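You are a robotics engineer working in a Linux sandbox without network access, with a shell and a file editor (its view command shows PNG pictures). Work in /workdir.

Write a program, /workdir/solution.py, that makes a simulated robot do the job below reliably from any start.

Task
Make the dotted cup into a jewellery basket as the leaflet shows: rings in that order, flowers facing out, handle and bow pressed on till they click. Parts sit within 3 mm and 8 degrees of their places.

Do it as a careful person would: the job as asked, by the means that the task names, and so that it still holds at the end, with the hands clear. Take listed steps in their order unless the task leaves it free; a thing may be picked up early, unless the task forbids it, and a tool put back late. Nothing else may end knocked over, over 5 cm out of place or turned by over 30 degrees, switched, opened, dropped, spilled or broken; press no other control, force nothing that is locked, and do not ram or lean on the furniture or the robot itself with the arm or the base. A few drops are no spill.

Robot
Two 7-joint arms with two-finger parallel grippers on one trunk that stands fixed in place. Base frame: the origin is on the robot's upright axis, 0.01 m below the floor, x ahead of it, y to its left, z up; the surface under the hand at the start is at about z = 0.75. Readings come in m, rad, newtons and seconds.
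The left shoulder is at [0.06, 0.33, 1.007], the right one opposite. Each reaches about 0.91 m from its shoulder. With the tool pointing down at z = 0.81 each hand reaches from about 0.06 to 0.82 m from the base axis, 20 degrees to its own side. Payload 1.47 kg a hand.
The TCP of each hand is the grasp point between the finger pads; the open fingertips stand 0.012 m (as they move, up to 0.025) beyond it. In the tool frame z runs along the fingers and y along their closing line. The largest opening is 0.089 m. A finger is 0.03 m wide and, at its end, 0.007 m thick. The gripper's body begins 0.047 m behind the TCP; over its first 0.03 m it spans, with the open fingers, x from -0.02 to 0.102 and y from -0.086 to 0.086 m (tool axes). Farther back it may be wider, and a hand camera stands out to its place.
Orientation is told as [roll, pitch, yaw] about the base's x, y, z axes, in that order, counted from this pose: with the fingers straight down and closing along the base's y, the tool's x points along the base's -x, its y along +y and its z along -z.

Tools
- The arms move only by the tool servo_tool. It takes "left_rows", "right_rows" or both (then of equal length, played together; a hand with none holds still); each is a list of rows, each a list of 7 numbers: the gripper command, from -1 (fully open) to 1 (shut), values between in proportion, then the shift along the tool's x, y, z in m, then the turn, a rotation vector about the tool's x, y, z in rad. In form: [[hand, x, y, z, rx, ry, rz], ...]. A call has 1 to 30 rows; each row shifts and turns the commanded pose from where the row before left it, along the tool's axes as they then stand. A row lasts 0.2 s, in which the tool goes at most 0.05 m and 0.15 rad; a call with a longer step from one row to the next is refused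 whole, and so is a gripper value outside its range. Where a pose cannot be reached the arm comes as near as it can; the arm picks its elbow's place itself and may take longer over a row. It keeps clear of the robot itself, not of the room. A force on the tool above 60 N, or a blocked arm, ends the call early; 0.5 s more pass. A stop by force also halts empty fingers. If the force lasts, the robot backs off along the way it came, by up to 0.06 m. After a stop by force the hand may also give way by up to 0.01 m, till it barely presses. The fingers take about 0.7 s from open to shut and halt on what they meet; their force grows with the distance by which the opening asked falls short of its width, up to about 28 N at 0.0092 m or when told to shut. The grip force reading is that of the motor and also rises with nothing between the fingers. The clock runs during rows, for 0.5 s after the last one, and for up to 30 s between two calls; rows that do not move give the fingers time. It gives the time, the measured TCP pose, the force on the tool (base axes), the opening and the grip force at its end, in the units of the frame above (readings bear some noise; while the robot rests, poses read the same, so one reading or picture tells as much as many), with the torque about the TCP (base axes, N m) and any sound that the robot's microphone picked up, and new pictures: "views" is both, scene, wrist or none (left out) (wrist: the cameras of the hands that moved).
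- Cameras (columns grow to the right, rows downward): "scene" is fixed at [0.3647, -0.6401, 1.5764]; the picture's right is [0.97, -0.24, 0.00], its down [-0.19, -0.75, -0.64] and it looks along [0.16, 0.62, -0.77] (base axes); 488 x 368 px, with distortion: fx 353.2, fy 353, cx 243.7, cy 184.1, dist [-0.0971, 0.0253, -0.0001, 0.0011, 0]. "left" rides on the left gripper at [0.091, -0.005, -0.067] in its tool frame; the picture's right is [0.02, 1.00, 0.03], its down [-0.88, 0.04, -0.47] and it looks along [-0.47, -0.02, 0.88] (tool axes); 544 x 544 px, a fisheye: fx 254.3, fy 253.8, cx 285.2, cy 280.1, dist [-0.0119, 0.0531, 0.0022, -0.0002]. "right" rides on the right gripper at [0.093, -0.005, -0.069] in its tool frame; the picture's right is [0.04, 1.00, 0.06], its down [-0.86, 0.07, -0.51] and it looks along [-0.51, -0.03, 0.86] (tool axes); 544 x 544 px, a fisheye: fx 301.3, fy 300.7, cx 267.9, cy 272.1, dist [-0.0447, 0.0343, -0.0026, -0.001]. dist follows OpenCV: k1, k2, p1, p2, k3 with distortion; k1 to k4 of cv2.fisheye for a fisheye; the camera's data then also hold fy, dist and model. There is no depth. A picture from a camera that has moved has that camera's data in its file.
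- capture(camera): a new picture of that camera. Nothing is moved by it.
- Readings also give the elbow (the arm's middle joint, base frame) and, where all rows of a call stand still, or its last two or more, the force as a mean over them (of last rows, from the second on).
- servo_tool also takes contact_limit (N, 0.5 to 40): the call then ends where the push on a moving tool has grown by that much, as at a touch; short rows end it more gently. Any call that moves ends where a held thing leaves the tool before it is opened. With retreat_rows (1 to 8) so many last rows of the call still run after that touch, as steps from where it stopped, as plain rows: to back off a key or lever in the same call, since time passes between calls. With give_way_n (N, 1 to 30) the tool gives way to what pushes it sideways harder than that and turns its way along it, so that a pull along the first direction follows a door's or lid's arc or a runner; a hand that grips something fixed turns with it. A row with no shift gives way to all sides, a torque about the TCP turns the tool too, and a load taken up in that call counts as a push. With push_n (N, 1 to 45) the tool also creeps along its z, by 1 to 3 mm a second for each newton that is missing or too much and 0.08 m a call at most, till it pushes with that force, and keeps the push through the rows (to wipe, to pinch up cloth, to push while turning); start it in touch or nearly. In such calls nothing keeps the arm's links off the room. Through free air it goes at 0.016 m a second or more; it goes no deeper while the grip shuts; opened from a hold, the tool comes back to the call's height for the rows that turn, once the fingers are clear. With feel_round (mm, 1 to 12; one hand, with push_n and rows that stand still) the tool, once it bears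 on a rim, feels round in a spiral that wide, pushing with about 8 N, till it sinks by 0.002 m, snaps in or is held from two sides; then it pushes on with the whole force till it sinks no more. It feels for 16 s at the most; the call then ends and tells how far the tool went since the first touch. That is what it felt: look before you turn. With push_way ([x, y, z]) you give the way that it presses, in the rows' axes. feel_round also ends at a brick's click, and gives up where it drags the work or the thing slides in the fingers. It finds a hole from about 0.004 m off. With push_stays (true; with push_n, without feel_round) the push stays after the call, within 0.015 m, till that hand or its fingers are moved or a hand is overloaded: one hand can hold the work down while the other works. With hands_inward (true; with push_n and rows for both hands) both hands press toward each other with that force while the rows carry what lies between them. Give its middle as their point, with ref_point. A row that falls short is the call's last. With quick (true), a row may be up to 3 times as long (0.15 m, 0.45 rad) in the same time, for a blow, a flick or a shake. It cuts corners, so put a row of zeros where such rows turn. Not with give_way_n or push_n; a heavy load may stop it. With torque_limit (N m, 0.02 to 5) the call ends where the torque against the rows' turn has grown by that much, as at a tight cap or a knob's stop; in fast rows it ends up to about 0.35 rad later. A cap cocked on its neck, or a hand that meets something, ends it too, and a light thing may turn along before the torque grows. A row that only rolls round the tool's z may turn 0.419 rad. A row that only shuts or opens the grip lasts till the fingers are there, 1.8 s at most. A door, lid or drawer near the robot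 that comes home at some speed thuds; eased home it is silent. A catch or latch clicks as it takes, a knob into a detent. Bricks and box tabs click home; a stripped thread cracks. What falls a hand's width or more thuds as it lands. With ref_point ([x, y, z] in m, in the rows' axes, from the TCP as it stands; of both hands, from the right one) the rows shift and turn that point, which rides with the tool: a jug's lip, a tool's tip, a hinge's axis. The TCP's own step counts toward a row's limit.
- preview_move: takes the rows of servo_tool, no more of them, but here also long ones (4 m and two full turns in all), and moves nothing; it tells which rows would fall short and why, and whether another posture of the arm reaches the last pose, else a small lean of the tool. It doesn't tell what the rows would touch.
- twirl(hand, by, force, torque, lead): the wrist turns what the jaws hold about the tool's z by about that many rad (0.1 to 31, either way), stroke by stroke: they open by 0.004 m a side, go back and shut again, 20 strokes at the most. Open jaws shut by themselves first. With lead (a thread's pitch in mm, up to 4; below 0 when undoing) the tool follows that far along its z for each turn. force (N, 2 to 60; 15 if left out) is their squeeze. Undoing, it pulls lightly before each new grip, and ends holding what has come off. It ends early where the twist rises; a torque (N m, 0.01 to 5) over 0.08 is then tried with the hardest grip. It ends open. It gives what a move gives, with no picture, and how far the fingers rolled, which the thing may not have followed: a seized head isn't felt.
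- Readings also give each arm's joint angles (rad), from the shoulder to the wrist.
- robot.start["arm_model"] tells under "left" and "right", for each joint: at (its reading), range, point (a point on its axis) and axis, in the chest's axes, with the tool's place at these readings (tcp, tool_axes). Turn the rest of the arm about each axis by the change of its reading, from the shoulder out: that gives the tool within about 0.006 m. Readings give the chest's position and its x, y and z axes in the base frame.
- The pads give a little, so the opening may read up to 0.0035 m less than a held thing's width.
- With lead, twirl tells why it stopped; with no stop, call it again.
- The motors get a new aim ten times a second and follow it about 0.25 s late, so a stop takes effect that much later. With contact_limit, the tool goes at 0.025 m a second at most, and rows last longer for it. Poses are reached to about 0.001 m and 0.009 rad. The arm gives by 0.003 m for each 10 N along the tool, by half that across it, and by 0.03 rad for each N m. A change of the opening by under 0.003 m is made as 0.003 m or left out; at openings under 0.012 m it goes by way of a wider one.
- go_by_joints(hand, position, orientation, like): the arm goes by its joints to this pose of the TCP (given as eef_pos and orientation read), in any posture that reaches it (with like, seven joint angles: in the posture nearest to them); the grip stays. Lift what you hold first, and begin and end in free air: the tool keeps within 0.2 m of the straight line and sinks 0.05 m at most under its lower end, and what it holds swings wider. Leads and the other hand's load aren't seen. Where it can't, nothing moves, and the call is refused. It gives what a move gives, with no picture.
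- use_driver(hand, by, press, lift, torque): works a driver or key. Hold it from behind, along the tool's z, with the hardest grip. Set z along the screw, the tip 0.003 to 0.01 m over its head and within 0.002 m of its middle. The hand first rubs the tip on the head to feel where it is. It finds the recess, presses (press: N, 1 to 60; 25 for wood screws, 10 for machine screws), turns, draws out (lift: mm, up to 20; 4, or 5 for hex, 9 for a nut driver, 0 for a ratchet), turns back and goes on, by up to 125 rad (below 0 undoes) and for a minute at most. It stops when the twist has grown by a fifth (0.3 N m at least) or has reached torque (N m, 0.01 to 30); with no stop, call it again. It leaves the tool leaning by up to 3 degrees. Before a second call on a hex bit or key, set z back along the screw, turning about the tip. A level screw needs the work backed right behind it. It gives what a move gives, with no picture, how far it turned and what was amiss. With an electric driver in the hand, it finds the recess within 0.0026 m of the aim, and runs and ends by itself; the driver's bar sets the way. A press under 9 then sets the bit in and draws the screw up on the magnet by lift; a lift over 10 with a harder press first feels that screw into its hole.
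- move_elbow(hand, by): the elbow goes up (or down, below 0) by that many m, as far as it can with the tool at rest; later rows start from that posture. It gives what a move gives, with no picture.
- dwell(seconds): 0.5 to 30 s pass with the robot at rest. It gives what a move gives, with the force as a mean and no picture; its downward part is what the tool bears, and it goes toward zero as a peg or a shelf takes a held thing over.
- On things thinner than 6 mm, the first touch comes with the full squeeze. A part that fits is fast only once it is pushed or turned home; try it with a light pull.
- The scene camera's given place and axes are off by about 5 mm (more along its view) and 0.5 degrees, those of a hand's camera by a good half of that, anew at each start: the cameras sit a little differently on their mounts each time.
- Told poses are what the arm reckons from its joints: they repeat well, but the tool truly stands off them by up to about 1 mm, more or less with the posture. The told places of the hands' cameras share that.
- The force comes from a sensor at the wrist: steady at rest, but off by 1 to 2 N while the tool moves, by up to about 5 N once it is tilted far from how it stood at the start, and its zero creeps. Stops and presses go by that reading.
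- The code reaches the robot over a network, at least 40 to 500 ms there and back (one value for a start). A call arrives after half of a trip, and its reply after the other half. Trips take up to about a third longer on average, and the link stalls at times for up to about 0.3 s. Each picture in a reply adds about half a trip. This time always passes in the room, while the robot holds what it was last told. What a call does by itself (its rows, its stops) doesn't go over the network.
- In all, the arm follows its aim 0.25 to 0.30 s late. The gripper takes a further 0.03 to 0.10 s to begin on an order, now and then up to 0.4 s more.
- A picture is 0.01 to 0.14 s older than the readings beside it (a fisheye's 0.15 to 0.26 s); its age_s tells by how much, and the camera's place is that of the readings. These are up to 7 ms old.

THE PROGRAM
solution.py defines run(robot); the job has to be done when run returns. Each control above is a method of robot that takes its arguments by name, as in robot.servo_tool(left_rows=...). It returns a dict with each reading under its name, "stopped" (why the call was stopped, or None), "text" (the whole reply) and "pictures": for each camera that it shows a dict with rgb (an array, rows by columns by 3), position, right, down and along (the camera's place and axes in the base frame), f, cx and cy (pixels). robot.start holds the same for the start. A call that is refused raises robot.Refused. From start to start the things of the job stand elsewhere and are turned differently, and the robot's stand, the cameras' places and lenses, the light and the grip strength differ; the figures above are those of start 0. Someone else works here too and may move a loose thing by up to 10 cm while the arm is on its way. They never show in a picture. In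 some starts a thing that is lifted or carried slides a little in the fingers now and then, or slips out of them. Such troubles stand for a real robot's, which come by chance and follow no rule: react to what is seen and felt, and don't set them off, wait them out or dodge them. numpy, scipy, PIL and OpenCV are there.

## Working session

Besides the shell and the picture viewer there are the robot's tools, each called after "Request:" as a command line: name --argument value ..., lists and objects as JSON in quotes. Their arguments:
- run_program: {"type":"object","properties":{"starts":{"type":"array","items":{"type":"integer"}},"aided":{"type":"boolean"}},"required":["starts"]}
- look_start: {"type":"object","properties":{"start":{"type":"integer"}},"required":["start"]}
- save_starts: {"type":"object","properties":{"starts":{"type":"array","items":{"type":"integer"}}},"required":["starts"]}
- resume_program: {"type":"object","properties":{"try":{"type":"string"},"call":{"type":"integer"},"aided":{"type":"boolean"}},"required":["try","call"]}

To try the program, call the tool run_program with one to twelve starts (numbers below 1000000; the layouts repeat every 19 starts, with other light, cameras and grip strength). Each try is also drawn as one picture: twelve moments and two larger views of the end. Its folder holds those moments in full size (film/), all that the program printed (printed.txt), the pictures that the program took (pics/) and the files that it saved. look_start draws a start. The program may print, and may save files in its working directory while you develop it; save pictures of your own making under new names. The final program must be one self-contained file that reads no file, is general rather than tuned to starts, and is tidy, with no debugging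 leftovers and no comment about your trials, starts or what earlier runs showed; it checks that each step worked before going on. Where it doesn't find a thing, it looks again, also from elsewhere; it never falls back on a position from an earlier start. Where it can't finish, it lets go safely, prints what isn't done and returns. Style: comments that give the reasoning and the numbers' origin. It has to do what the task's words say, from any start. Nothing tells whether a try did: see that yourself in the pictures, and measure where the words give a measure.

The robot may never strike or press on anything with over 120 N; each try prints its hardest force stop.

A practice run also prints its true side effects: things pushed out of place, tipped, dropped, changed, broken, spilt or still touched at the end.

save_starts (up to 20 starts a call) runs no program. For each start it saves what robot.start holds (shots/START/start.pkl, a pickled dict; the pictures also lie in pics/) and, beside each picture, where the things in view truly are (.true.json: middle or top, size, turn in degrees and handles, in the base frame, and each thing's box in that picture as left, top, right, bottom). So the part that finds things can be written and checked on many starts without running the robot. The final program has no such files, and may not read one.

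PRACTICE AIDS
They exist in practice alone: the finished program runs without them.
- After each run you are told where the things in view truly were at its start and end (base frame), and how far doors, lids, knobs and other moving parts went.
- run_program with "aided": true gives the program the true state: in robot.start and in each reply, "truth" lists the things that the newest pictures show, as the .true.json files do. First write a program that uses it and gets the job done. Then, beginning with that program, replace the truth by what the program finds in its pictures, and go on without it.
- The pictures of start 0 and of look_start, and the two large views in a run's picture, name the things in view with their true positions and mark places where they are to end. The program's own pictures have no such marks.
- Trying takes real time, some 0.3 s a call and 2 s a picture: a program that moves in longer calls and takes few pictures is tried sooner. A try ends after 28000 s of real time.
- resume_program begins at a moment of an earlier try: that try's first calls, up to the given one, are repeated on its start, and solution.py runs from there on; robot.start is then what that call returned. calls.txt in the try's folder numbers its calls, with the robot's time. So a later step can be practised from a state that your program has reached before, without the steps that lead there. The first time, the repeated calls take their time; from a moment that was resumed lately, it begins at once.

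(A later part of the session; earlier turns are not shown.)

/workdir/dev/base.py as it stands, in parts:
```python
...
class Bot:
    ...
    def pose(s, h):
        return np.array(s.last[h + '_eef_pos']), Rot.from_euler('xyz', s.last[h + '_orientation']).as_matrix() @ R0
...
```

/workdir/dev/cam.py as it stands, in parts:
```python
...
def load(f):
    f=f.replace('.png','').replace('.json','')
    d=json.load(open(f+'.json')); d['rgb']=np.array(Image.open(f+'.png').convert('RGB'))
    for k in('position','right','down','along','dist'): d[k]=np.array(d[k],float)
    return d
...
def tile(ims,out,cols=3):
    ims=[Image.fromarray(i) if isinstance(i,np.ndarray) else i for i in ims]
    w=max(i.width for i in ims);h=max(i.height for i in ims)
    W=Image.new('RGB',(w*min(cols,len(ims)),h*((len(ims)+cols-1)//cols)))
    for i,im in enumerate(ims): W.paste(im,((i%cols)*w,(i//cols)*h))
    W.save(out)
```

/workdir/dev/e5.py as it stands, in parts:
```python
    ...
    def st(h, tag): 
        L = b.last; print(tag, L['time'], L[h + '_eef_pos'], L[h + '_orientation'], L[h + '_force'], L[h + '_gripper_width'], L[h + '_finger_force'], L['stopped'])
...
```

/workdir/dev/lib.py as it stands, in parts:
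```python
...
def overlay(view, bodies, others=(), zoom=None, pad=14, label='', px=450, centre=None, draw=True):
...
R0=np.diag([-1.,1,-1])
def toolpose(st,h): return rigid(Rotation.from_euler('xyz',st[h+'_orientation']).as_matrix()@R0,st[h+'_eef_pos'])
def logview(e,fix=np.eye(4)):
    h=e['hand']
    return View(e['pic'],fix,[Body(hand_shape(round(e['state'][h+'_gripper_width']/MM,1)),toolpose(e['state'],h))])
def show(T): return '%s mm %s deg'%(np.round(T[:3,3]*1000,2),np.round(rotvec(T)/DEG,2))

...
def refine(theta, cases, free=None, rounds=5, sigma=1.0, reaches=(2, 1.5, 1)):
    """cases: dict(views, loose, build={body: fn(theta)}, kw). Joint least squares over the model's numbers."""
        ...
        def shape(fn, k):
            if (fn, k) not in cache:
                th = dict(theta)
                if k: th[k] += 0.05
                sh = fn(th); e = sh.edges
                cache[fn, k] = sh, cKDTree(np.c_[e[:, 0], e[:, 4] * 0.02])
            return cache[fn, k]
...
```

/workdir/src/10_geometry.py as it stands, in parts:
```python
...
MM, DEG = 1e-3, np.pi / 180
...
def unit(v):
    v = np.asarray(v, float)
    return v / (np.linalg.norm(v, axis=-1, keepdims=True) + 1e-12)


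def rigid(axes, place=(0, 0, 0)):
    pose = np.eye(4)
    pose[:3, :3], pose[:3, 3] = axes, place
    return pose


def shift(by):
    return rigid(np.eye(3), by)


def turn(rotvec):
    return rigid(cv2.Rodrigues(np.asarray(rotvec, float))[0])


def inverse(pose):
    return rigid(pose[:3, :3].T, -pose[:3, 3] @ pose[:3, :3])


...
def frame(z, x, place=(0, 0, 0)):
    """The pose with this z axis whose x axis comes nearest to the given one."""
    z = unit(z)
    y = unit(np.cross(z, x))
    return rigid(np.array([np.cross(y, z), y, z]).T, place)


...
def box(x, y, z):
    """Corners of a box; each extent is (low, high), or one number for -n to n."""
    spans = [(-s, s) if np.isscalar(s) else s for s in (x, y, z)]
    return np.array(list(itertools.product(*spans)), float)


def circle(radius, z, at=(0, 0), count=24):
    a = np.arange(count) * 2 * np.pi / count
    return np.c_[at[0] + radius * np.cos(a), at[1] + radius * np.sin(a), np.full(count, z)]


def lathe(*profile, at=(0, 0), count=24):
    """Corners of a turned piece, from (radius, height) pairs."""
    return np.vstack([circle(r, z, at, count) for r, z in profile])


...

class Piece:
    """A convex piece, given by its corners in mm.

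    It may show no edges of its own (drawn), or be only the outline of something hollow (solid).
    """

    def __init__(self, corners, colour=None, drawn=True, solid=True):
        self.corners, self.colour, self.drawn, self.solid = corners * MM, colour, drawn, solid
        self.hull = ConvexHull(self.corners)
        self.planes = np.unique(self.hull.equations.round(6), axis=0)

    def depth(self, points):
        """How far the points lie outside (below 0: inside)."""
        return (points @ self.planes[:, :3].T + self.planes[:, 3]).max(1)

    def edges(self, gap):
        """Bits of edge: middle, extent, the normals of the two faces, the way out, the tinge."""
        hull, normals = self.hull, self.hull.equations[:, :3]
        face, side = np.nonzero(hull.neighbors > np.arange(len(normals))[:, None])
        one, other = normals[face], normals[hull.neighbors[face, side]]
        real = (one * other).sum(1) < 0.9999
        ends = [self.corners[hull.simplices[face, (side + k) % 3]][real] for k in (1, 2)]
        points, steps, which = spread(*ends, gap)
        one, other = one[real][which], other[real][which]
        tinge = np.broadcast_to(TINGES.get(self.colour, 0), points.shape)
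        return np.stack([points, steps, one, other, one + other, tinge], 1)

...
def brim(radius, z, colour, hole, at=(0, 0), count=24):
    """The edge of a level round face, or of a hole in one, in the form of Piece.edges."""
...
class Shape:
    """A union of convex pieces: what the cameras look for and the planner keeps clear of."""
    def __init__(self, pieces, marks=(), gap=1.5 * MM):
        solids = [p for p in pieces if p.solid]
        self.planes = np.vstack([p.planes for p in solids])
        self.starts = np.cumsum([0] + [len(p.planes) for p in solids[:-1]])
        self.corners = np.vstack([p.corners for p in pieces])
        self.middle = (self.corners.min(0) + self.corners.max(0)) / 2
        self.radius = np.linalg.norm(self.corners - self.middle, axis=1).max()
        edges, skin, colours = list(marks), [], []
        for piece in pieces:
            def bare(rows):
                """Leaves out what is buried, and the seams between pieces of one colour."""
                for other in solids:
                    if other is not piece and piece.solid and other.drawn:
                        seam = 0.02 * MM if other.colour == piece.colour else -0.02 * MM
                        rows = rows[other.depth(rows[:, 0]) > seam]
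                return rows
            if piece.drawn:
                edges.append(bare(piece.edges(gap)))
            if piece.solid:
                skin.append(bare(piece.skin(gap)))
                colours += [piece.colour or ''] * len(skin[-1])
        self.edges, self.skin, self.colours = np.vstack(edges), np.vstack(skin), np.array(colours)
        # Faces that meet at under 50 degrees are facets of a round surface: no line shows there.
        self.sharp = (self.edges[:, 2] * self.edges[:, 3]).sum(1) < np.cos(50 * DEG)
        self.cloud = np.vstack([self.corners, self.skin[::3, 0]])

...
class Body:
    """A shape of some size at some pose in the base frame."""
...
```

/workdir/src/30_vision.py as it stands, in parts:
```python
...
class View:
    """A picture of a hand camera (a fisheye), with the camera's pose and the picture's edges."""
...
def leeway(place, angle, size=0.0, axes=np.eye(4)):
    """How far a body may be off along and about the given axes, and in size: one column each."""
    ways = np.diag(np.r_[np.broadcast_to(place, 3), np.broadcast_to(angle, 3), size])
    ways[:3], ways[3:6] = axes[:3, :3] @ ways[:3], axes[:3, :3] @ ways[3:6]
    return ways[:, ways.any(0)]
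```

View /workdir/tmp/a.png

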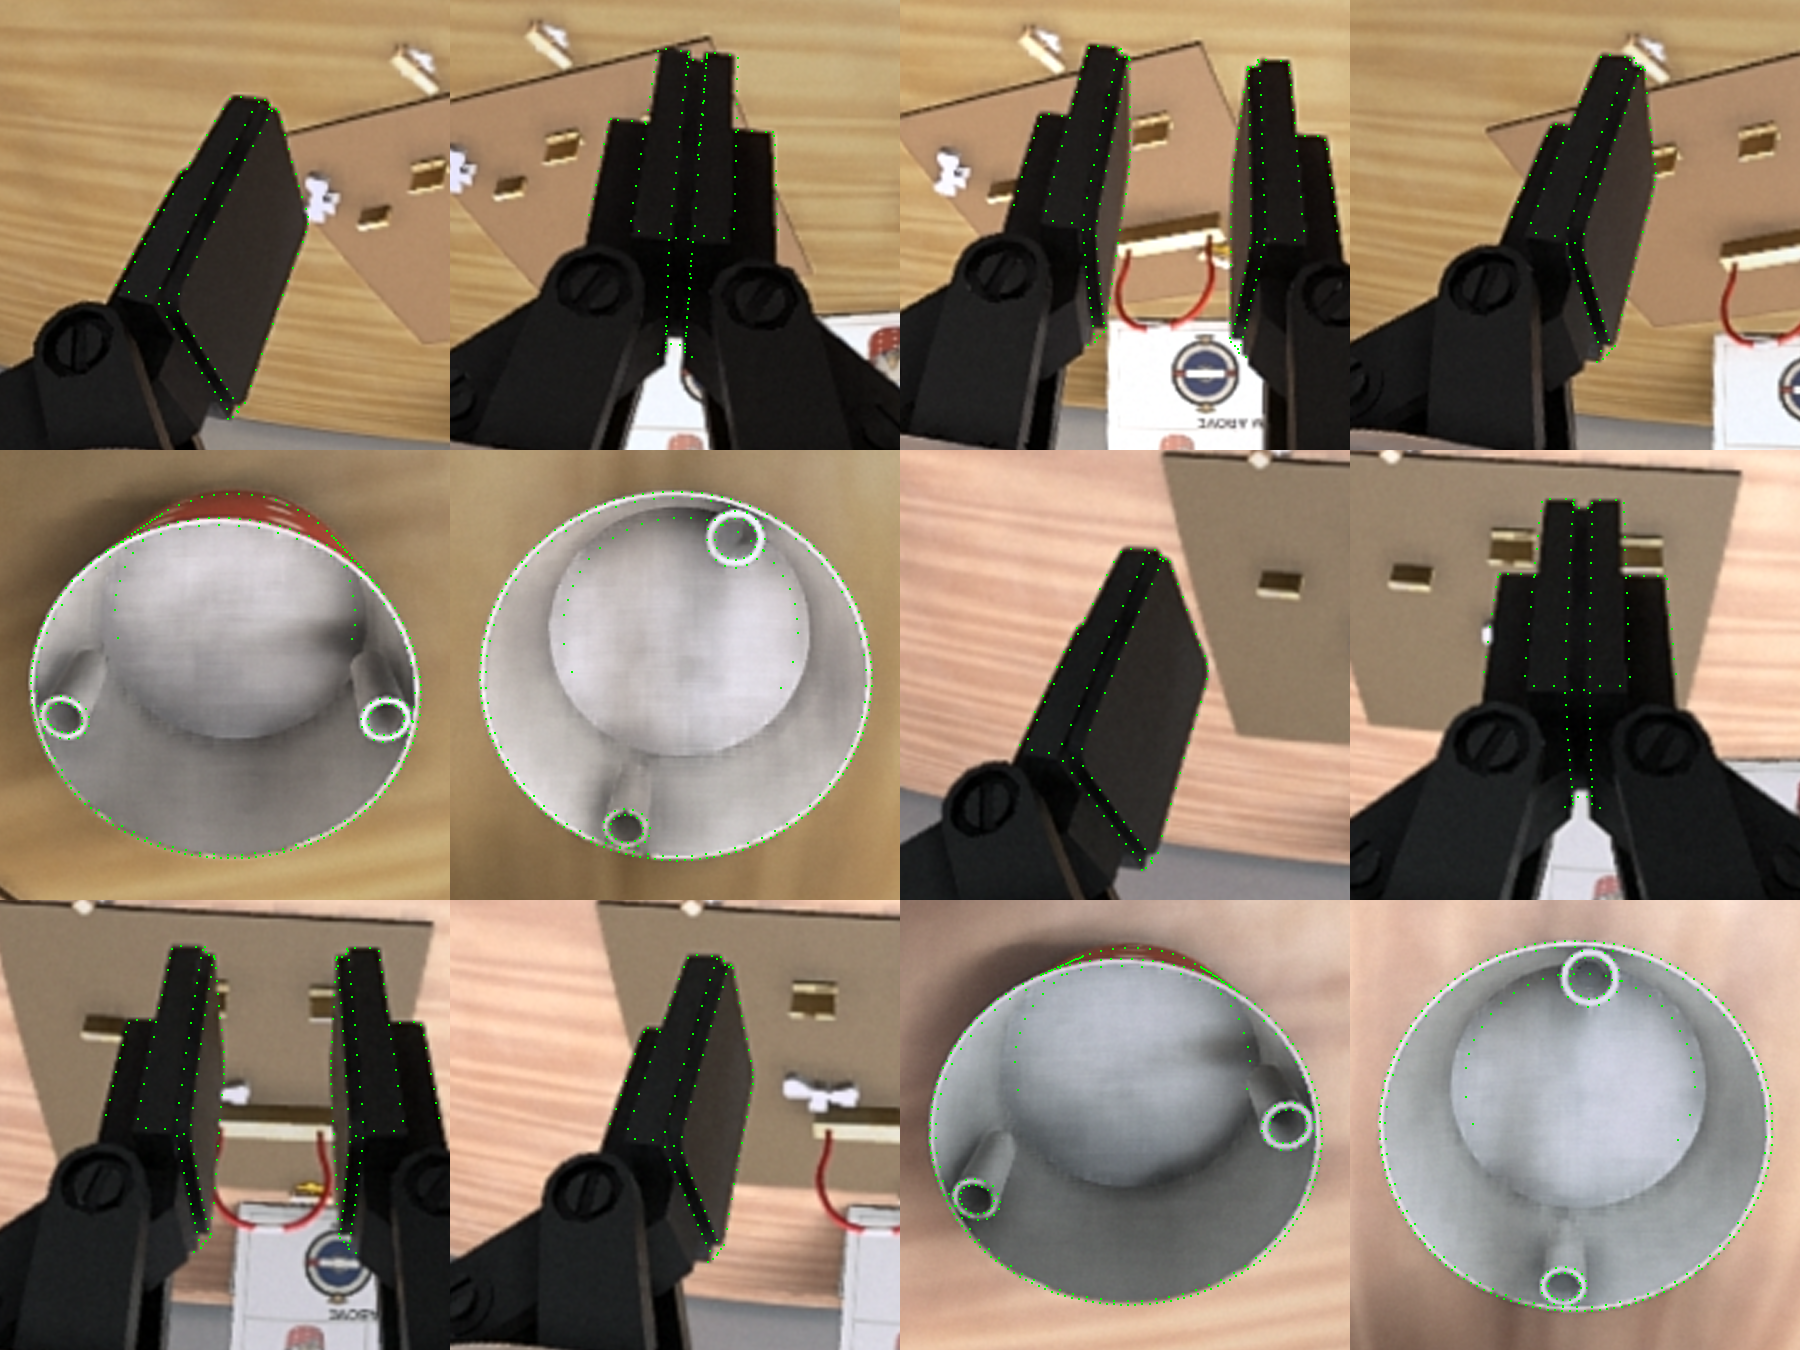

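```bash
cd /workdir && cat > src/20_models.py <<'E'


# ---------------------------------------------------------------- the things, in mm
# Measured in close-up pictures. The whole kit shares one size factor near 1, which is read off
# the cup. Every part has z up as it sits in the finished basket, and x along the handle.

CUP_HEIGHT, CUP_RADIUS, CUP_FOOT, CUP_WALL, CUP_FLOOR = 50.8, 39.0, 34.2, 1.2, 2.0
SOCKET_AT, SOCKET_RADIUS, SOCKET_BORE = 32.45, 5.15, 3.7


def cup_shape():
    outside = np.array([[CUP_FOOT, 0], [CUP_RADIUS, CUP_HEIGHT]])
    wall = lathe(*outside, *outside - (CUP_WALL, 0)).reshape(4, 24, 3)
    pieces = [Piece(wall[:, [k - 1, k]].reshape(-1, 3), drawn=False) for k in range(24)]
    pieces.append(Piece(lathe((CUP_FOOT - 0.5, 0), (CUP_FOOT - 0.5, CUP_FLOOR)), drawn=False))
    # The red outside gives the outline, all but the rim, whose top is white.
    outline = Piece(lathe(*outside, count=72), 'red').edges(3 * MM)
    marks = [outline[outline[:, 0, 2] < (CUP_HEIGHT - 0.1) * MM],
             brim(CUP_RADIUS, CUP_HEIGHT, 'white', False, count=72),
             brim(CUP_RADIUS - CUP_WALL, CUP_HEIGHT, 'white', True, count=72)]
    for at in ((-SOCKET_AT, 0), (SOCKET_AT, 0)):
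        pieces.append(Piece(lathe((3.5, 25), (SOCKET_RADIUS, CUP_HEIGHT), at=at, count=8), drawn=False))
        marks += [brim(SOCKET_RADIUS, CUP_HEIGHT, 'white', False, at, 16),
                  brim(SOCKET_BORE, CUP_HEIGHT, 'white', True, at, 16)]
    return Shape(pieces, marks, 3 * MM)


def fingertip(opening):
    """How far the fingertips stand beyond the TCP; the fingers swing on links of 55 mm."""
    return np.sqrt((55 * MM) ** 2 - (opening / 2 - 8.94 * MM) ** 2) - 30.04 * MM


def rounded(half, y, z, radius):
    """A plate across x and z whose two far corners are rounded."""
    arc = [(half - radius + radius * np.cos(a), z[1] - radius + radius * np.sin(a))
           for a in np.linspace(0, np.pi / 2, 4)] + [(half, z[0])]
    return np.array([(side * u, level, v) for u, v in arc for side in (-1, 1) for level in y])


@functools.lru_cache(None)
def hand_shape(opening_mm):
    """The gripper in its tool frame. Only pads, plates and bosses are exact enough to be drawn."""
    finger = [(rounded(14.6, (0, 1.5), (-38.2, -0.8), 2.7), True),
              (rounded(16.7, (1.5, 6.45), (-39, 0), 4.5), True),
              (rounded(9, (6.45, 13.1), (-41, -9.7), 4), True),
              (np.vstack([box(17.5, (4, 17), (-53, -39.5)), box(14, (20, 32), (-68, -55))]), False),
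              (box(14, (20, 63 - 0.24 * opening_mm), (-85, -55)), False)]
    place = (0, 0.503 * opening_mm, fingertip(opening_mm * MM) / MM)
    pieces = [Piece((corners + place) * (1, side, 1), 'black', drawn)
              for corners, drawn in finger for side in (-1, 1)]
    housing = np.vstack([box(25, 50, (-48, -47)), box(38, 53, (-150, -110))])
    plug, camera = box((-55, 0), 18, (-127, -88)), box((74, 112), 19, (-106, -80))
    return Shape(pieces + [Piece(c, drawn=False) for c in (housing, plug, camera)], gap=3 * MM)
E
python3 - <<'E'
s=open('/workdir/src/10_geometry.py').read()
a=s.index('class Piece'); b=s.index('        self.hull =')
s=s[:a]+'''class Piece:
    """A convex piece, given by its corners in mm. One that isn't drawn only hides and blocks."""

    def __init__(self, corners, colour='', drawn=True):
        self.corners, self.colour, self.drawn = corners * MM, colour, drawn
'''+s[b:]
a=s.index('        solids = [p for'); b=s.index('        self.edges, self.skin')
s=s[:a]+'''        self.planes = np.vstack([p.planes for p in pieces])
        self.starts = np.cumsum([0] + [len(p.planes) for p in pieces[:-1]])
        self.corners = np.vstack([p.corners for p in pieces])
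        self.middle = (self.corners.min(0) + self.corners.max(0)) / 2
        self.radius = np.linalg.norm(self.corners - self.middle, axis=1).max()
        edges, skin, colours = list(marks), [], []
        for piece in pieces:
            if piece.drawn:
                edges.append(piece.bare(piece.edges(gap), pieces))
            skin.append(piece.bare(piece.skin(gap if piece.drawn else 2 * gap), pieces))
            colours += [piece.colour] * len(skin[-1])
'''+s[b:]
a=s.index('    def depth('); b=s.index('    def edges(')
s=s[:a]+'''    def bare(self, rows, pieces):
        """Leaves out the points that are buried in other pieces, or on a seam within one colour."""
        for other in pieces:
            if other is not self and other.drawn:
                outside = (rows[:, 0] @ other.planes[:, :3].T + other.planes[:, 3]).max(1)
                rows = rows[outside > (0.02 if other.colour == self.colour else -0.02) * MM]
        return rows

'''+s[b:]
open('/workdir/src/10_geometry.py','w').write(s)
E
cat > dev/c4.py <<'E'
exec(open('/workdir/dev/lib.py').read())
FIX=pickle.load(open('tmp/fix3.pkl','rb'))
ims=[]
for s in (8,13,17):
    L=pickle.load(open(f'/workdir/runs/007_start{s}/log.pkl','rb'))
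    for tag,n in (('ring post',1),('blue stone ring',1),('arched handle',2)):
        for e in [e for e in L if e['tag']==tag][:n]:
            v=logview(e,FIX[s,e['hand']][0]); t=e['truth'][tag]
            b=Body(Shape([Piece(box(*np.array(t['size'])*500))]),shift(t['centre'])@turn(Z*t['yaw']*DEG))
            ims.append(overlay(v,[b],draw=False,pad=2)); print(s,t)
tile(ims,'tmp/a.png',4)
E
python3 dev/c4.py
```

```text
8 {'name': 'ring post', 'centre': [0.546, 0.388, 0.767], 'size': [0.05, 0.05, 0.045], 'yaw': -74.0, 'tilt': 0, 'foot_top_z': [0.744, 0.789]}
8 {'name': 'blue stone ring', 'centre': [0.531, 0.278, 0.754], 'size': [0.021, 0.021, 0.006], 'yaw': 97.0, 'tilt': 0, 'foot_top_z': [0.752, 0.757]}
8 {'name': 'arched handle', 'centre': [0.673, -0.206, 0.789], 'size': [0.072, 0.005, 0.085], 'yaw': -67.0, 'tilt': 4, 'foot_top_z': [0.747, 0.832]}
8 {'name': 'arched handle', 'centre': [0.673, -0.206, 0.789], 'size': [0.072, 0.005, 0.085], 'yaw': -67.0, 'tilt': 4, 'foot_top_z': [0.747, 0.832]}
13 {'name': 'ring post', 'centre': [0.676, 0.342, 0.766], 'size': [0.056, 0.056, 0.05], 'yaw': -81.0, 'tilt': 0, 'foot_top_z': [0.741, 0.791]}
13 {'name': 'blue stone ring', 'centre': [0.671, 0.187, 0.752], 'size': [0.023, 0.023, 0.006], 'yaw': 97.0, 'tilt': 0, 'foot_top_z': [0.749, 0.756]}
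13 {'name': 'arched handle', 'centre': [0.661, -0.211, 0.791], 'size': [0.08, 0.005, 0.094], 'yaw': -93.0, 'tilt': 3, 'foot_top_z': [0.744, 0.838]}
13 {'name': 'arched handle', 'centre': [0.661, -0.211, 0.791], 'size': [0.08, 0.005, 0.094], 'yaw': -93.0, 'tilt': 3, 'foot_top_z': [0.744, 0.838]}
17 {'name': 'ring post', 'centre': [0.652, 0.408, 0.777], 'size': [0.058, 0.058, 0.052], 'yaw': -33.0, 'tilt': 0, 'foot_top_z': [0.752, 0.803]}
17 {'name': 'blue stone ring', 'centre': [0.576, 0.336, 0.763], 'size': [0.024, 0.024, 0.006], 'yaw': 114.0, 'tilt': 0, 'foot_top_z': [0.76, 0.767]}
17 {'name': 'arched handle', 'centre': [0.637, -0.243, 0.803], 'size': [0.082, 0.005, 0.097], 'yaw': -90.0, 'tilt': 3, 'foot_top_z': [0.755, 0.852]}
17 {'name': 'arched handle', 'centre': [0.637, -0.243, 0.803], 'size': [0.082, 0.005, 0.097], 'yaw': -90.0, 'tilt': 3, 'foot_top_z': [0.755, 0.852]}
```

View /workdir/tmp/a.png

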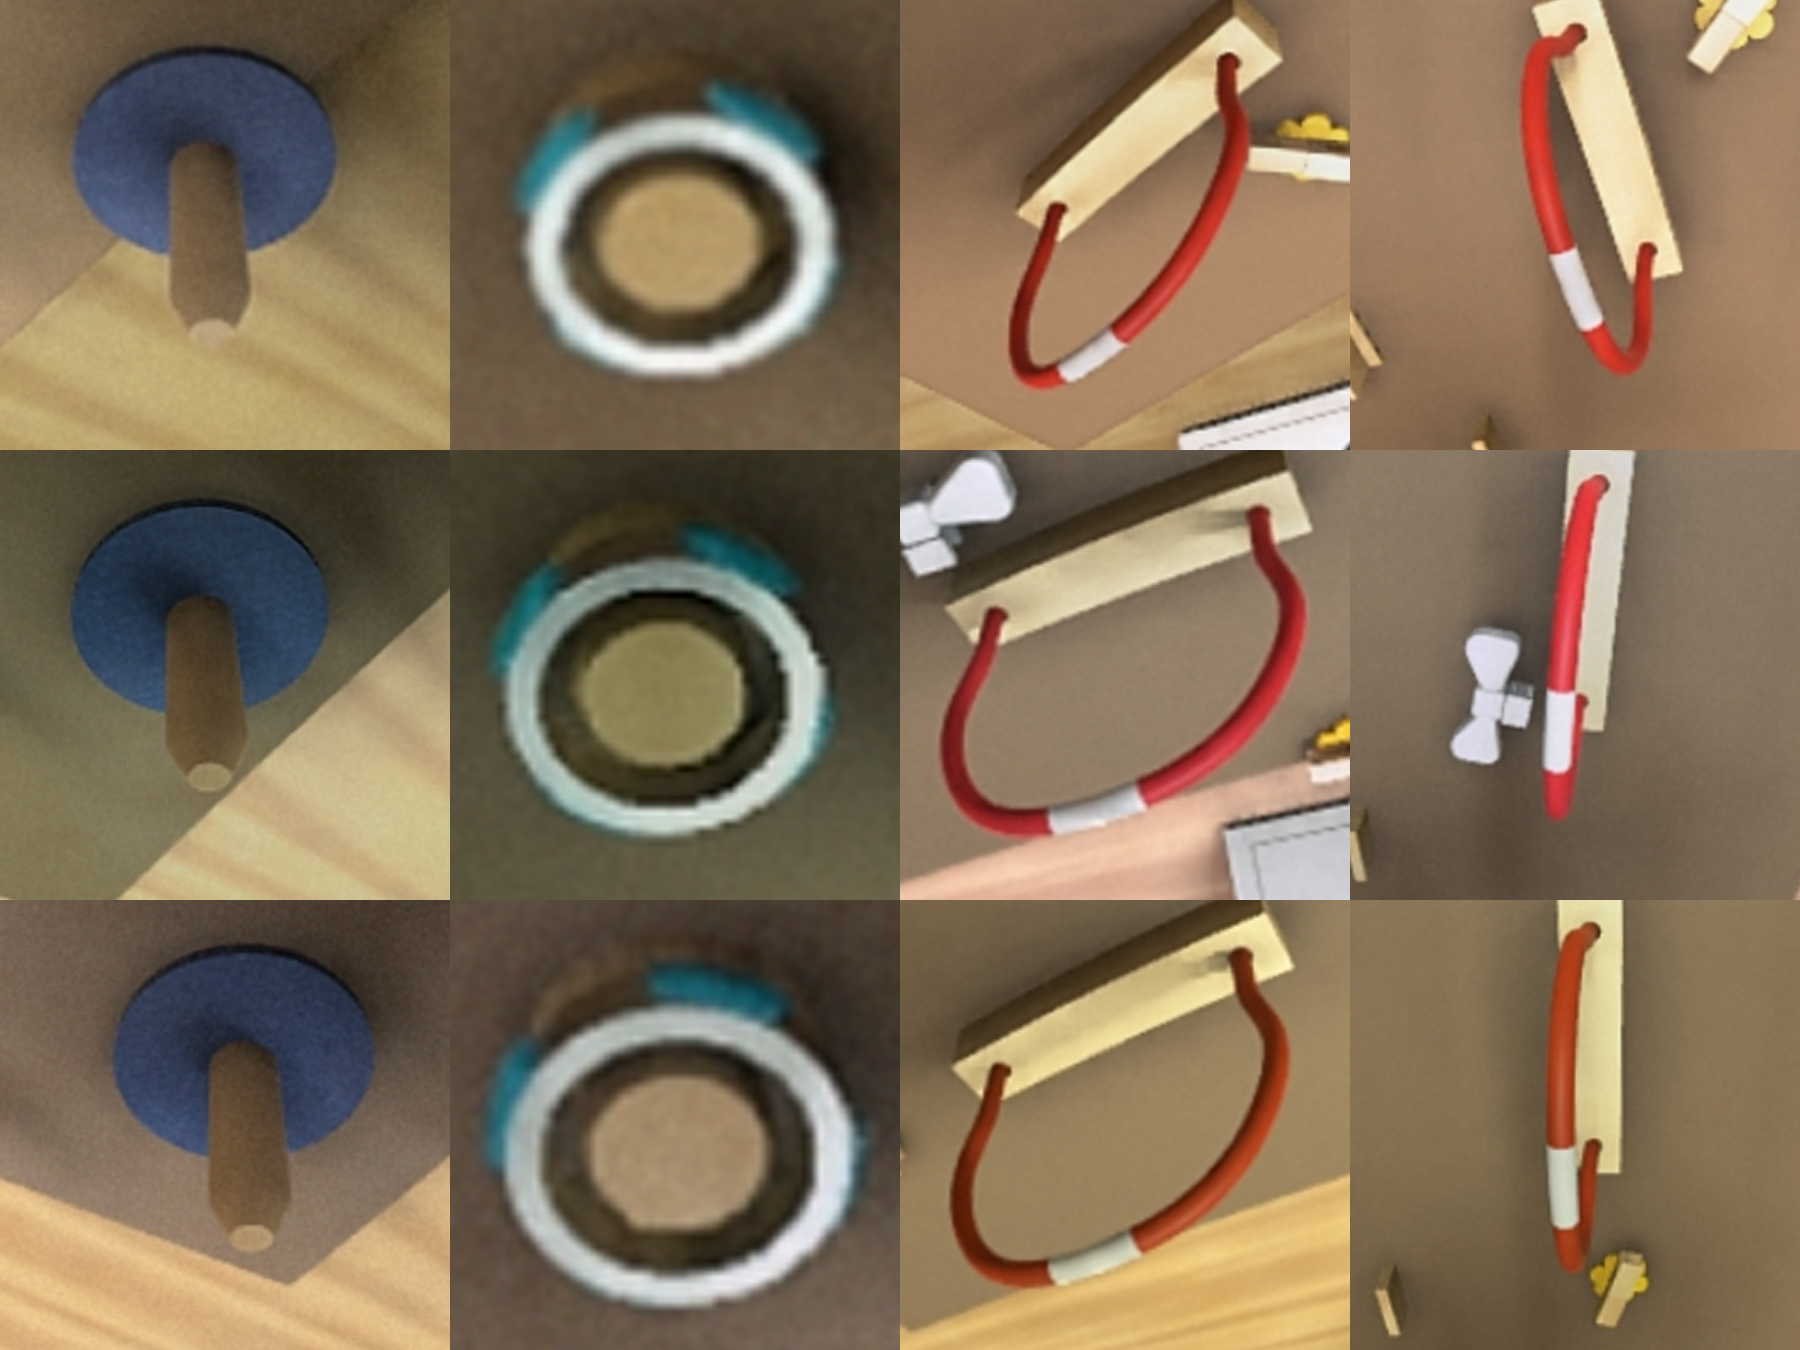

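```bash
cd /workdir && cat >> dev/lib.py <<'E'
def picview(f, fix, w=88.8):
    import os
    pic = load(f); h = 'left' if 'left' in os.path.basename(f) else 'right'
    s = int(f.split('_start')[1].split('/')[0]); st = pickle.load(open(f'/workdir/shots/{s}/start.pkl', 'rb'))
    mount = inverse(toolpose(st, h)) @ View(st['pictures'][h]).pose
    return View(pic, fix, [Body(hand_shape(w), View(pic).pose @ inverse(mount))])
E
cat > dev/c5.py <<'E'
exec(open('/workdir/dev/lib.py').read())
FIX=pickle.load(open('tmp/fix3.pkl','rb'))
def postb(t):
    disc = lathe((t['dr'], 0), (t['dr'], t['dh']), count=48)
    stem = lathe((t['r'], t['dh']), (t['r'], t['sh']), (t['tr'], t['h']))
    return Shape([Piece(disc, 'blue'), Piece(stem, 'wood')], gap=2 * MM)
def ringb(t):
    return Shape([Piece(lathe((t['r'],0),(t['r'],t['h']),count=32),'white')],[brim(t['b'],t['h'],'white',True)])
def path(t):
    pts=[(t['x0'],1.5),(t['x0'],t['z1'])]+[(t['x%d'%z],z) for z in (28,34,40,46,52)]+[(t['a%d'%a]*np.cos(a*DEG),52+t['a%d'%a]*np.sin(a*DEG)) for a in (13,26,39,52,65)]+[(t['bx'],t['bz']),(0,t['top'])]
    return np.array(pts)
def handleb(t):
    half=path(t); line=np.vstack([half,half[-2::-1]*(-1,1)]); line=np.insert(line,1,0,axis=1)
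    way=unit(np.diff(line,axis=0)); way=unit(np.vstack([way[:1],way[1:]+way[:-1],way[-1:]]))
    hoops=[p+circle(t['r'],0,count=12)@np.array([Y,np.cross(w,Y),w]) for p,w in zip(line,way)]
    n=len(half)
    return Shape([Piece(np.vstack(hoops[k:k+2]),'white' if k in(n-2,n-1) else 'red') for k in range(len(hoops)-1)],gap=2.5*MM)
def blockb(t): return Shape([Piece(box(t['x'],t['y'],(0,t['h'])),'wood')],gap=3*MM)
tp=dict(dr=26.8,dh=3,r=6.5,sh=41,tr=2.8,h=48); tr=dict(r=10.6,b=8.4,h=6)
thd=dict(x0=32.45,z1=22,x28=33.3,x34=34.8,x40=35.8,x46=36,x52=36,a13=36,a26=36,a39=36,a52=36,a65=36,bx=6.5,bz=87.6,top=88.2,r=2.4)
tb=dict(x=42,y=8,h=15)
cp,cr,ch,cb=[],[],[],[]
for s in (0,8,13,17):
    L=pickle.load(open(f'/workdir/runs/007_start{s}/log.pkl','rb'))
    for tag,fn,th,cs in (('ring post',postb,tp,cp),('blue stone ring',ringb,tr,cr),('arched handle',handleb,thd,ch),('arched handle',blockb,tb,cb)):
        E=[e for e in L if e['tag']==tag]
        if len(E)<2: continue
        t=E[-1]['truth'][tag]; fix,cup,size=FIX[s,E[0]['hand']]
        vs=[logview(e,fix) for e in E]
        b=Body(fn(th),shift([*t['centre'][:2],t['foot_top_z'][0] if fn not in(postb,blockb) else cup[2,3]+5*MM*size])@turn(Z*t['yaw']*DEG),size)
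        lw=leeway((3*MM,3*MM,0.3*MM),(3*DEG,1*DEG,2*DEG) if fn is handleb else (0,0,2*DEG))
        kw={}
        if fn is blockb: kw['fixed']=list(ch[-1]['loose'])
        sc=fit(vs,{b:lw},reaches=(6,5,4,3,2),**kw)
        cs.append(dict(views=vs,loose={b:lw},build={b:fn},t=t,kw=kw,table=cup[2,3]))
ims=[]
for th,cs in ((tp,cp),(tr,cr),(thd,ch),(tb,cb)):
    refine(th,cs,rounds=3,reaches=(4,3)); refine(th,cs,rounds=4)
    for c in cs:
        b=list(c['loose'])[0]; print('  ',show(b.pose),c['t']['centre'],c['t']['foot_top_z'],c['t']['yaw'],'above table %.2f'%((b.pose[2,3]-c['table'])/MM/b.size))
    b=list(cs[-1]['loose'])[0]; ims+=[overlay(v,[b]) for v in cs[-1]['views'][:3]]
print(path(thd).round(1).tolist())
tile(ims,'tmp/a.png',4)
E
time python3 dev/c5.py
```

```text
share 0.874 rms 0.397 dr=26.83(0.06), dh=3.39(0.23), r=6.99(0.06), sh=39.71(0.42), tr=3.50(0.11), h=47.50(0.24)
share 0.883 rms 0.241 dr=26.75(0.03), dh=3.86(0.11), r=7.02(0.02), sh=39.77(0.19), tr=3.51(0.04), h=47.76(0.11)
   [707.17 160.77 754.13] mm [ -0.    -0.   -99.98] deg [0.707, 0.161, 0.777] [0.754, 0.8] -99.0 above table 5.32
   [546.11 388.32 743.88] mm [  0.    0.  -74.2] deg [0.546, 0.388, 0.767] [0.744, 0.789] -74.0 above table 5.31
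   [675.67 341.98 741.34] mm [  0.     0.   -82.03] deg [0.676, 0.342, 0.766] [0.741, 0.791] -81.0 above table 5.20
   [652.09 408.42 751.43] mm [  0.     0.   -34.32] deg [0.652, 0.408, 0.777] [0.752, 0.803] -33.0 above table 5.12
share 0.778 rms 0.680 r=11.17(0.07), b=8.78(0.08), h=5.46(0.28)
share 0.793 rms 0.287 r=11.15(0.03), b=8.77(0.03), h=5.91(0.18)
   [623.8  165.57 761.75] mm [  0.     0.   124.23] deg [0.624, 0.166, 0.765] [0.762, 0.768] 124.0 above table 13.26
   [530.63 278.41 751.49] mm [ 0.    0.   96.98] deg [0.531, 0.278, 0.754] [0.752, 0.757] 97.0 above table 13.41
   [671.18 186.58 749.56] mm [ 0.    0.   97.53] deg [0.671, 0.187, 0.752] [0.749, 0.756] 97.0 above table 13.11
   [575.72 337.   760.38] mm [  0.     0.   113.48] deg [0.576, 0.336, 0.763] [0.76, 0.767] 114.0 above table 13.46
share 0.805 rms 0.564 x0=32.65(0.22), z1=22.00(1.00), x28=32.62(0.41), x34=33.56(0.42), x40=34.95(0.40), x46=35.84(0.36), x52=35.94(0.32), a13=35.44(0.28), a26=35.32(0.27), a39=35.83(0.27), a52=36.49(0.29), a65=36.50(0.31), bx=7.57(0.10), bz=87.54(0.30), top=88.77(0.42), r=2.33(0.03)
share 0.823 rms 0.293 x0=32.53(0.10), z1=21.99(1.00), x28=32.46(0.17), x34=33.26(0.18), x40=34.74(0.18), x46=35.78(0.15), x52=35.90(0.12), a13=35.39(0.11), a26=35.30(0.12), a39=35.86(0.13), a52=36.56(0.16), a65=36.65(0.20), bx=7.71(0.04), bz=87.31(0.21), top=88.04(0.24), r=2.34(0.01)
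   [ 629.61 -286.01  757.51] mm [  2.52  -2.84 -96.93] deg [0.627, -0.286, 0.801] [0.757, 0.844] -97.0 above table 8.00
   [ 676.03 -204.9   747.62] mm [  3.28  -2.24 -66.92] deg [0.673, -0.206, 0.789] [0.747, 0.832] -67.0 above table 8.39
   [ 664.04 -211.46  744.48] mm [  2.43  -2.72 -93.25] deg [0.661, -0.211, 0.791] [0.744, 0.838] -93.0 above table 8.38
   [ 639.68 -243.09  754.97] mm [  2.47  -2.72 -89.57] deg [0.637, -0.243, 0.803] [0.755, 0.852] -90.0 above table 8.12
share 0.908 rms 0.399 x=41.91(0.15), y=8.03(0.05), h=15.74(0.31)
share 0.911 rms 0.251 x=41.96(0.06), y=8.06(0.02), h=15.78(0.13)
   [ 629.35 -285.98  755.03] mm [ -0.    -0.   -96.88] deg [0.627, -0.286, 0.801] [0.757, 0.844] -97.0 above table 5.41
   [ 675.79 -204.83  744.84] mm [  0.     0.   -66.97] deg [0.673, -0.206, 0.789] [0.747, 0.832] -67.0 above table 5.42
   [ 663.78 -211.27  741.89] mm [ -0.    -0.   -93.29] deg [0.661, -0.211, 0.791] [0.744, 0.838] -93.0 above table 5.89
   [ 639.33 -242.83  752.25] mm [  0.     0.   -89.53] deg [0.637, -0.243, 0.803] [0.755, 0.852] -90.0 above table 5.59
[[32.5, 1.5], [32.5, 22.0], [32.5, 28.0], [33.3, 34.0], [34.7, 40.0], [35.8, 46.0], [35.9, 52.0], [34.5, 60.0], [31.7, 67.5], [27.9, 74.6], [22.5, 80.8], [15.5, 85.2], [7.7, 87.3], [0.0, 88.0]]
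real	0m8.420s
user	0m7.920s
sys	0m0.707s
```

View /workdir/tmp/a.png

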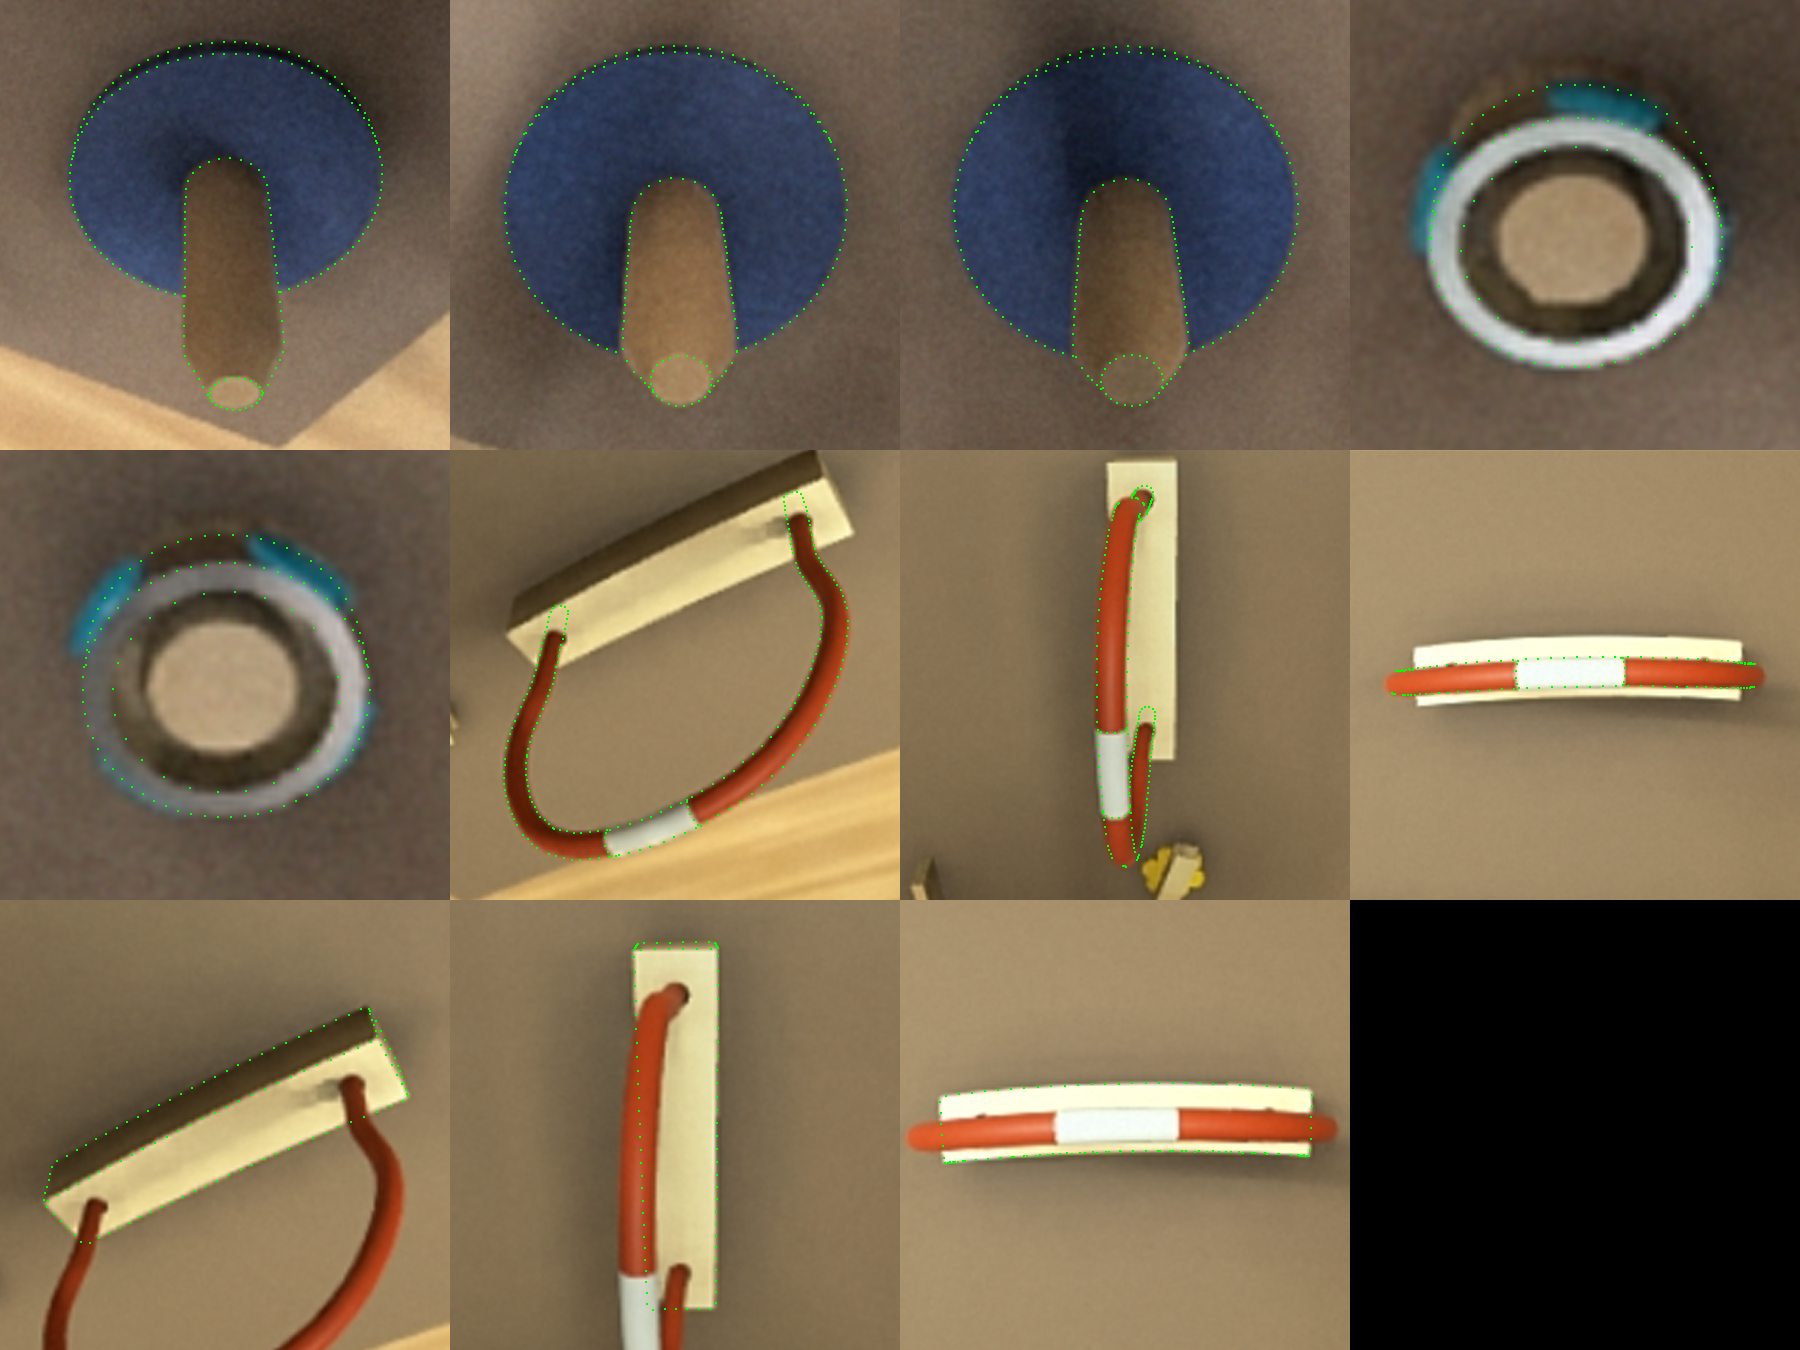

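```bash
cd /workdir && cat > dev/c6.py <<'E'
exec(open('/workdir/dev/lib.py').read())
FIX=pickle.load(open('tmp/fix3.pkl','rb')); size=1.074; table=0.7462
TH={}
for f in glob.glob('shots/17/pics/*.true.json'):
    for t in json.load(open(f))['things']: TH[t['name']]=t
def sideways(c): return c[:,[0,2,1]]
def pegb(t):
    P=[Piece(box(t['hx'],t['hy'],(t['hz'],32)),'wood')]
    for s in(-1,1):
        P.append(Piece(np.vstack([box(t['lx'],(t['slot'],t['ly']),(t['cz'],t['hz'])),box(t['lx'],(t['mouth'],t['ly']),(t['z0'],t['cz']))])*(1,s,1),'wood'))
    for a in np.arange(6)*60*DEG:
        P.append(Piece(sideways(lathe((t['pr'],t['f0']),(t['pr'],t['f1']),at=(t['pc']*np.cos(a),t['fz']+t['pc']*np.sin(a)),count=12)),'white'))
    P.append(Piece(sideways(lathe((4,t['f0']),(4,7.4),at=(0,t['fz']),count=12)),'white'))
    return Shape(P,gap=1.2*MM)
def pegy(t):
    s=pegb(t); k=s.edges[:,5,2]==1; s.edges[k,5]=TINGES['yellow']; return s
def pillow(discs,half,bevel):
    return sideways(np.vstack([lathe((r-bevel,-half),(r,bevel-half),(r,half-bevel),(r-bevel,half),at=(x,z),count=16) for x,z,r in discs]))
def bowb(t):
    c=t['c']
    wing=pillow([(t['wx'],c+t['wz'],t['wr']),(t['wx'],c-t['wz'],t['wr']),(2,c,t['w0'])],t['wy'],t['wb'])
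    knot=pillow([(a*(t['kx']-2),c+b*(t['kz']-2),2) for a in(-1,1) for b in (-1,1)],t['ky'],1.2)
    P=[Piece(wing,'white'),Piece(wing*(-1,1,1),'white'),Piece(knot,'white')]
    for s in(-1,1):
        P.append(Piece(np.vstack([box(t['lx'],(t['slot'],t['ly']),(t['cz'],t['lz'])),box(t['lx'],(t['mouth'],t['ly']),(0,t['cz']))])*(1,s,1),'white'))
    return Shape(P,gap=1.2*MM)
tp=dict(hx=4.2,hy=4.2,hz=16,lx=4.2,ly=4.0,slot=1.7,mouth=3,cz=3,z0=0,pr=4,pc=7,f0=4.2,f1=6.7,fz=15)
tb=dict(c=14.8,wx=19,wz=4.5,wr=4,w0=2.5,wy=4,wb=1.3,kx=4.5,kz=4.8,ky=5.5,lx=5,slot=2.7,ly=5,cz=3,lz=10,mouth=4.4)
ims=[]
def best(vs,fn,th,poses,lw,fixed=()):
    r=[]
    for p in poses:
        b=Body(fn(th),p,size); sc=fit(vs,{b:lw},fixed,reaches=(10,8,6,5,4,3,2,1)); r.append((sc[0],b))
    r.sort(key=lambda a:-a[0]); print(np.round([a[0] for a in r],2)); b=r[0][1]
    return dict(views=vs,loose={b:lw},build={b:fn},kw=dict(fixed=fixed),b=b)
def centred(fn,th,R,c):
    b=Body(fn(th),R,size); return shift(np.array(c)-b.middle)@R
P='runs/004_start17/pics/'; Q='runs/006_start17/pics/'
import re
lines=open('runs/006_start17/printed.txt').read().split('\n')
held=[(l,eval(lines[i+1])) for i,l in enumerate(lines) if ' roll ' in l][:7]
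for name,fn,fh,th,pics,hp,hs in (('white flower peg',pegb,pegy,tp,(5,10,15,20),(14,16,18,21),held[:4]),('white bow',bowb,bowb,tb,(25,30,35,40),(42,45,47),held[4:7])):
    t=TH[name]; vs=[picview(P+'%03d_right'%i,FIX[17,'right'][0]) for i in pics]
    cs=[best(vs,fn,th,[centred(fn,th,turn(Z*(t['yaw']+a)*DEG)@turn(-X*90*DEG),t['centre']) for a in (0,90,180,270)],leeway(3*MM,2*DEG))]
    for i,(l,tt) in zip(hp,hs):
        p,o=[eval(x) for x in re.findall(r'\[.*?\]',l)[:2]]; w=float(l.split(']')[3].split()[0])
        T=rigid(Rotation.from_euler('xyz',o).as_matrix()@R0,p); hand=Body(hand_shape(round(w*1000,1)),T)
        v=picview(Q+'%03d_left'%i,FIX[17,'left'][0])
        Rs=[rigid(T[:3,:3])@turn(Z*a*DEG)@turn(X*90*DEG) for a in (0,90,180,270)]
        cs.append(best([v],fh,th,[centred(fh,th,R,tt['centre']) for R in Rs],leeway(1*MM,3*DEG),[hand]))
    refine(th,cs,rounds=3,reaches=(4,3),sigma=0.6); refine(th,cs,rounds=4,sigma=0.6)
    b=cs[0]['b']; print(b.middle,t,(b.bottom-table)/MM,np.ptp(b.shape.corners,axis=0)/MM)
    ims+=[overlay(v,[b]) for v in vs[:3]]+[overlay(c['views'][0],[c['b']],c['kw']['fixed']) for c in cs[1:][-3:]]
tile(ims,'tmp/a.png',4)
E
time python3 dev/c6.py
```

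```text
[0.59 0.46 0.17 0.15]
[0.42 0.32 0.25 0.25]
[0.4  0.32 0.29 0.24]
[0.51 0.37 0.36 0.32]
[0.42 0.32 0.22 0.21]
share 0.643 rms 0.863 hx=3.79(0.08), hy=3.72(0.05), hz=16.14(0.13), lx=4.09(0.08), ly=3.85(0.07), slot=1.35(0.09), mouth=3.47(0.35), cz=3.07(0.56), z0=0.07(0.19), pr=4.19(0.16), pc=6.97(0.19), f0=3.85(0.08), f1=6.65(0.08), fz=14.26(0.13)
share 0.712 rms 0.368 hx=3.73(0.03), hy=3.62(0.02), hz=16.29(0.06), lx=4.09(0.03), ly=3.79(0.03), slot=1.41(0.03), mouth=3.67(0.20), cz=2.82(0.37), z0=0.14(0.10), pr=4.23(0.06), pc=6.90(0.08), f0=3.79(0.03), f1=6.56(0.03), fz=14.25(0.07)
[ 0.5067 -0.3147  0.7574] {'name': 'white flower peg', 'centre': [0.507, -0.314, 0.758], 'size': [0.024, 0.012, 0.034], 'yaw': -136.0, 'tilt': 90, 'foot_top_z': [0.752, 0.764], 'box': [22, 285, 33, 301]} 5.134934385706558 [22.2648 11.1966 31.8653]
[0.57 0.39 0.18 0.16]
[0.41 0.4  0.26 0.2 ]
[0.47 0.29 0.18 0.16]
[0.38 0.25 0.21 0.18]
share 0.494 rms 1.038 c=14.39(0.14), wx=18.69(0.20), wz=4.18(0.25), wr=4.15(0.25), w0=2.24(0.24), wy=3.65(0.09), wb=0.45(0.20), kx=4.69(0.16), kz=4.35(0.19), ky=5.04(0.12), lx=5.18(0.06), slot=3.07(0.11), ly=5.14(0.07), cz=3.53(0.36), lz=8.80(0.21), mouth=4.96(0.08)
share 0.527 rms 0.425 c=14.49(0.07), wx=18.46(0.10), wz=4.09(0.12), wr=4.42(0.12), w0=1.95(0.14), wy=3.72(0.04), wb=0.60(0.09), kx=4.58(0.09), kz=3.84(0.11), ky=5.12(0.06), lx=5.19(0.03), slot=3.06(0.05), ly=5.04(0.03), cz=2.87(0.28), lz=8.85(0.10), mouth=4.99(0.05)
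[ 0.5466 -0.1865  0.7572] {'name': 'white bow', 'centre': [0.547, -0.186, 0.758], 'size': [0.049, 0.012, 0.025], 'yaw': 76.0, 'tilt': 90, 'foot_top_z': [0.752, 0.763], 'box': [68, 302, 93, 321]} 5.521739663975289 [45.775  10.1579 22.9624]
real	0m7.345s
user	0m7.276s
sys	0m0.234s
```

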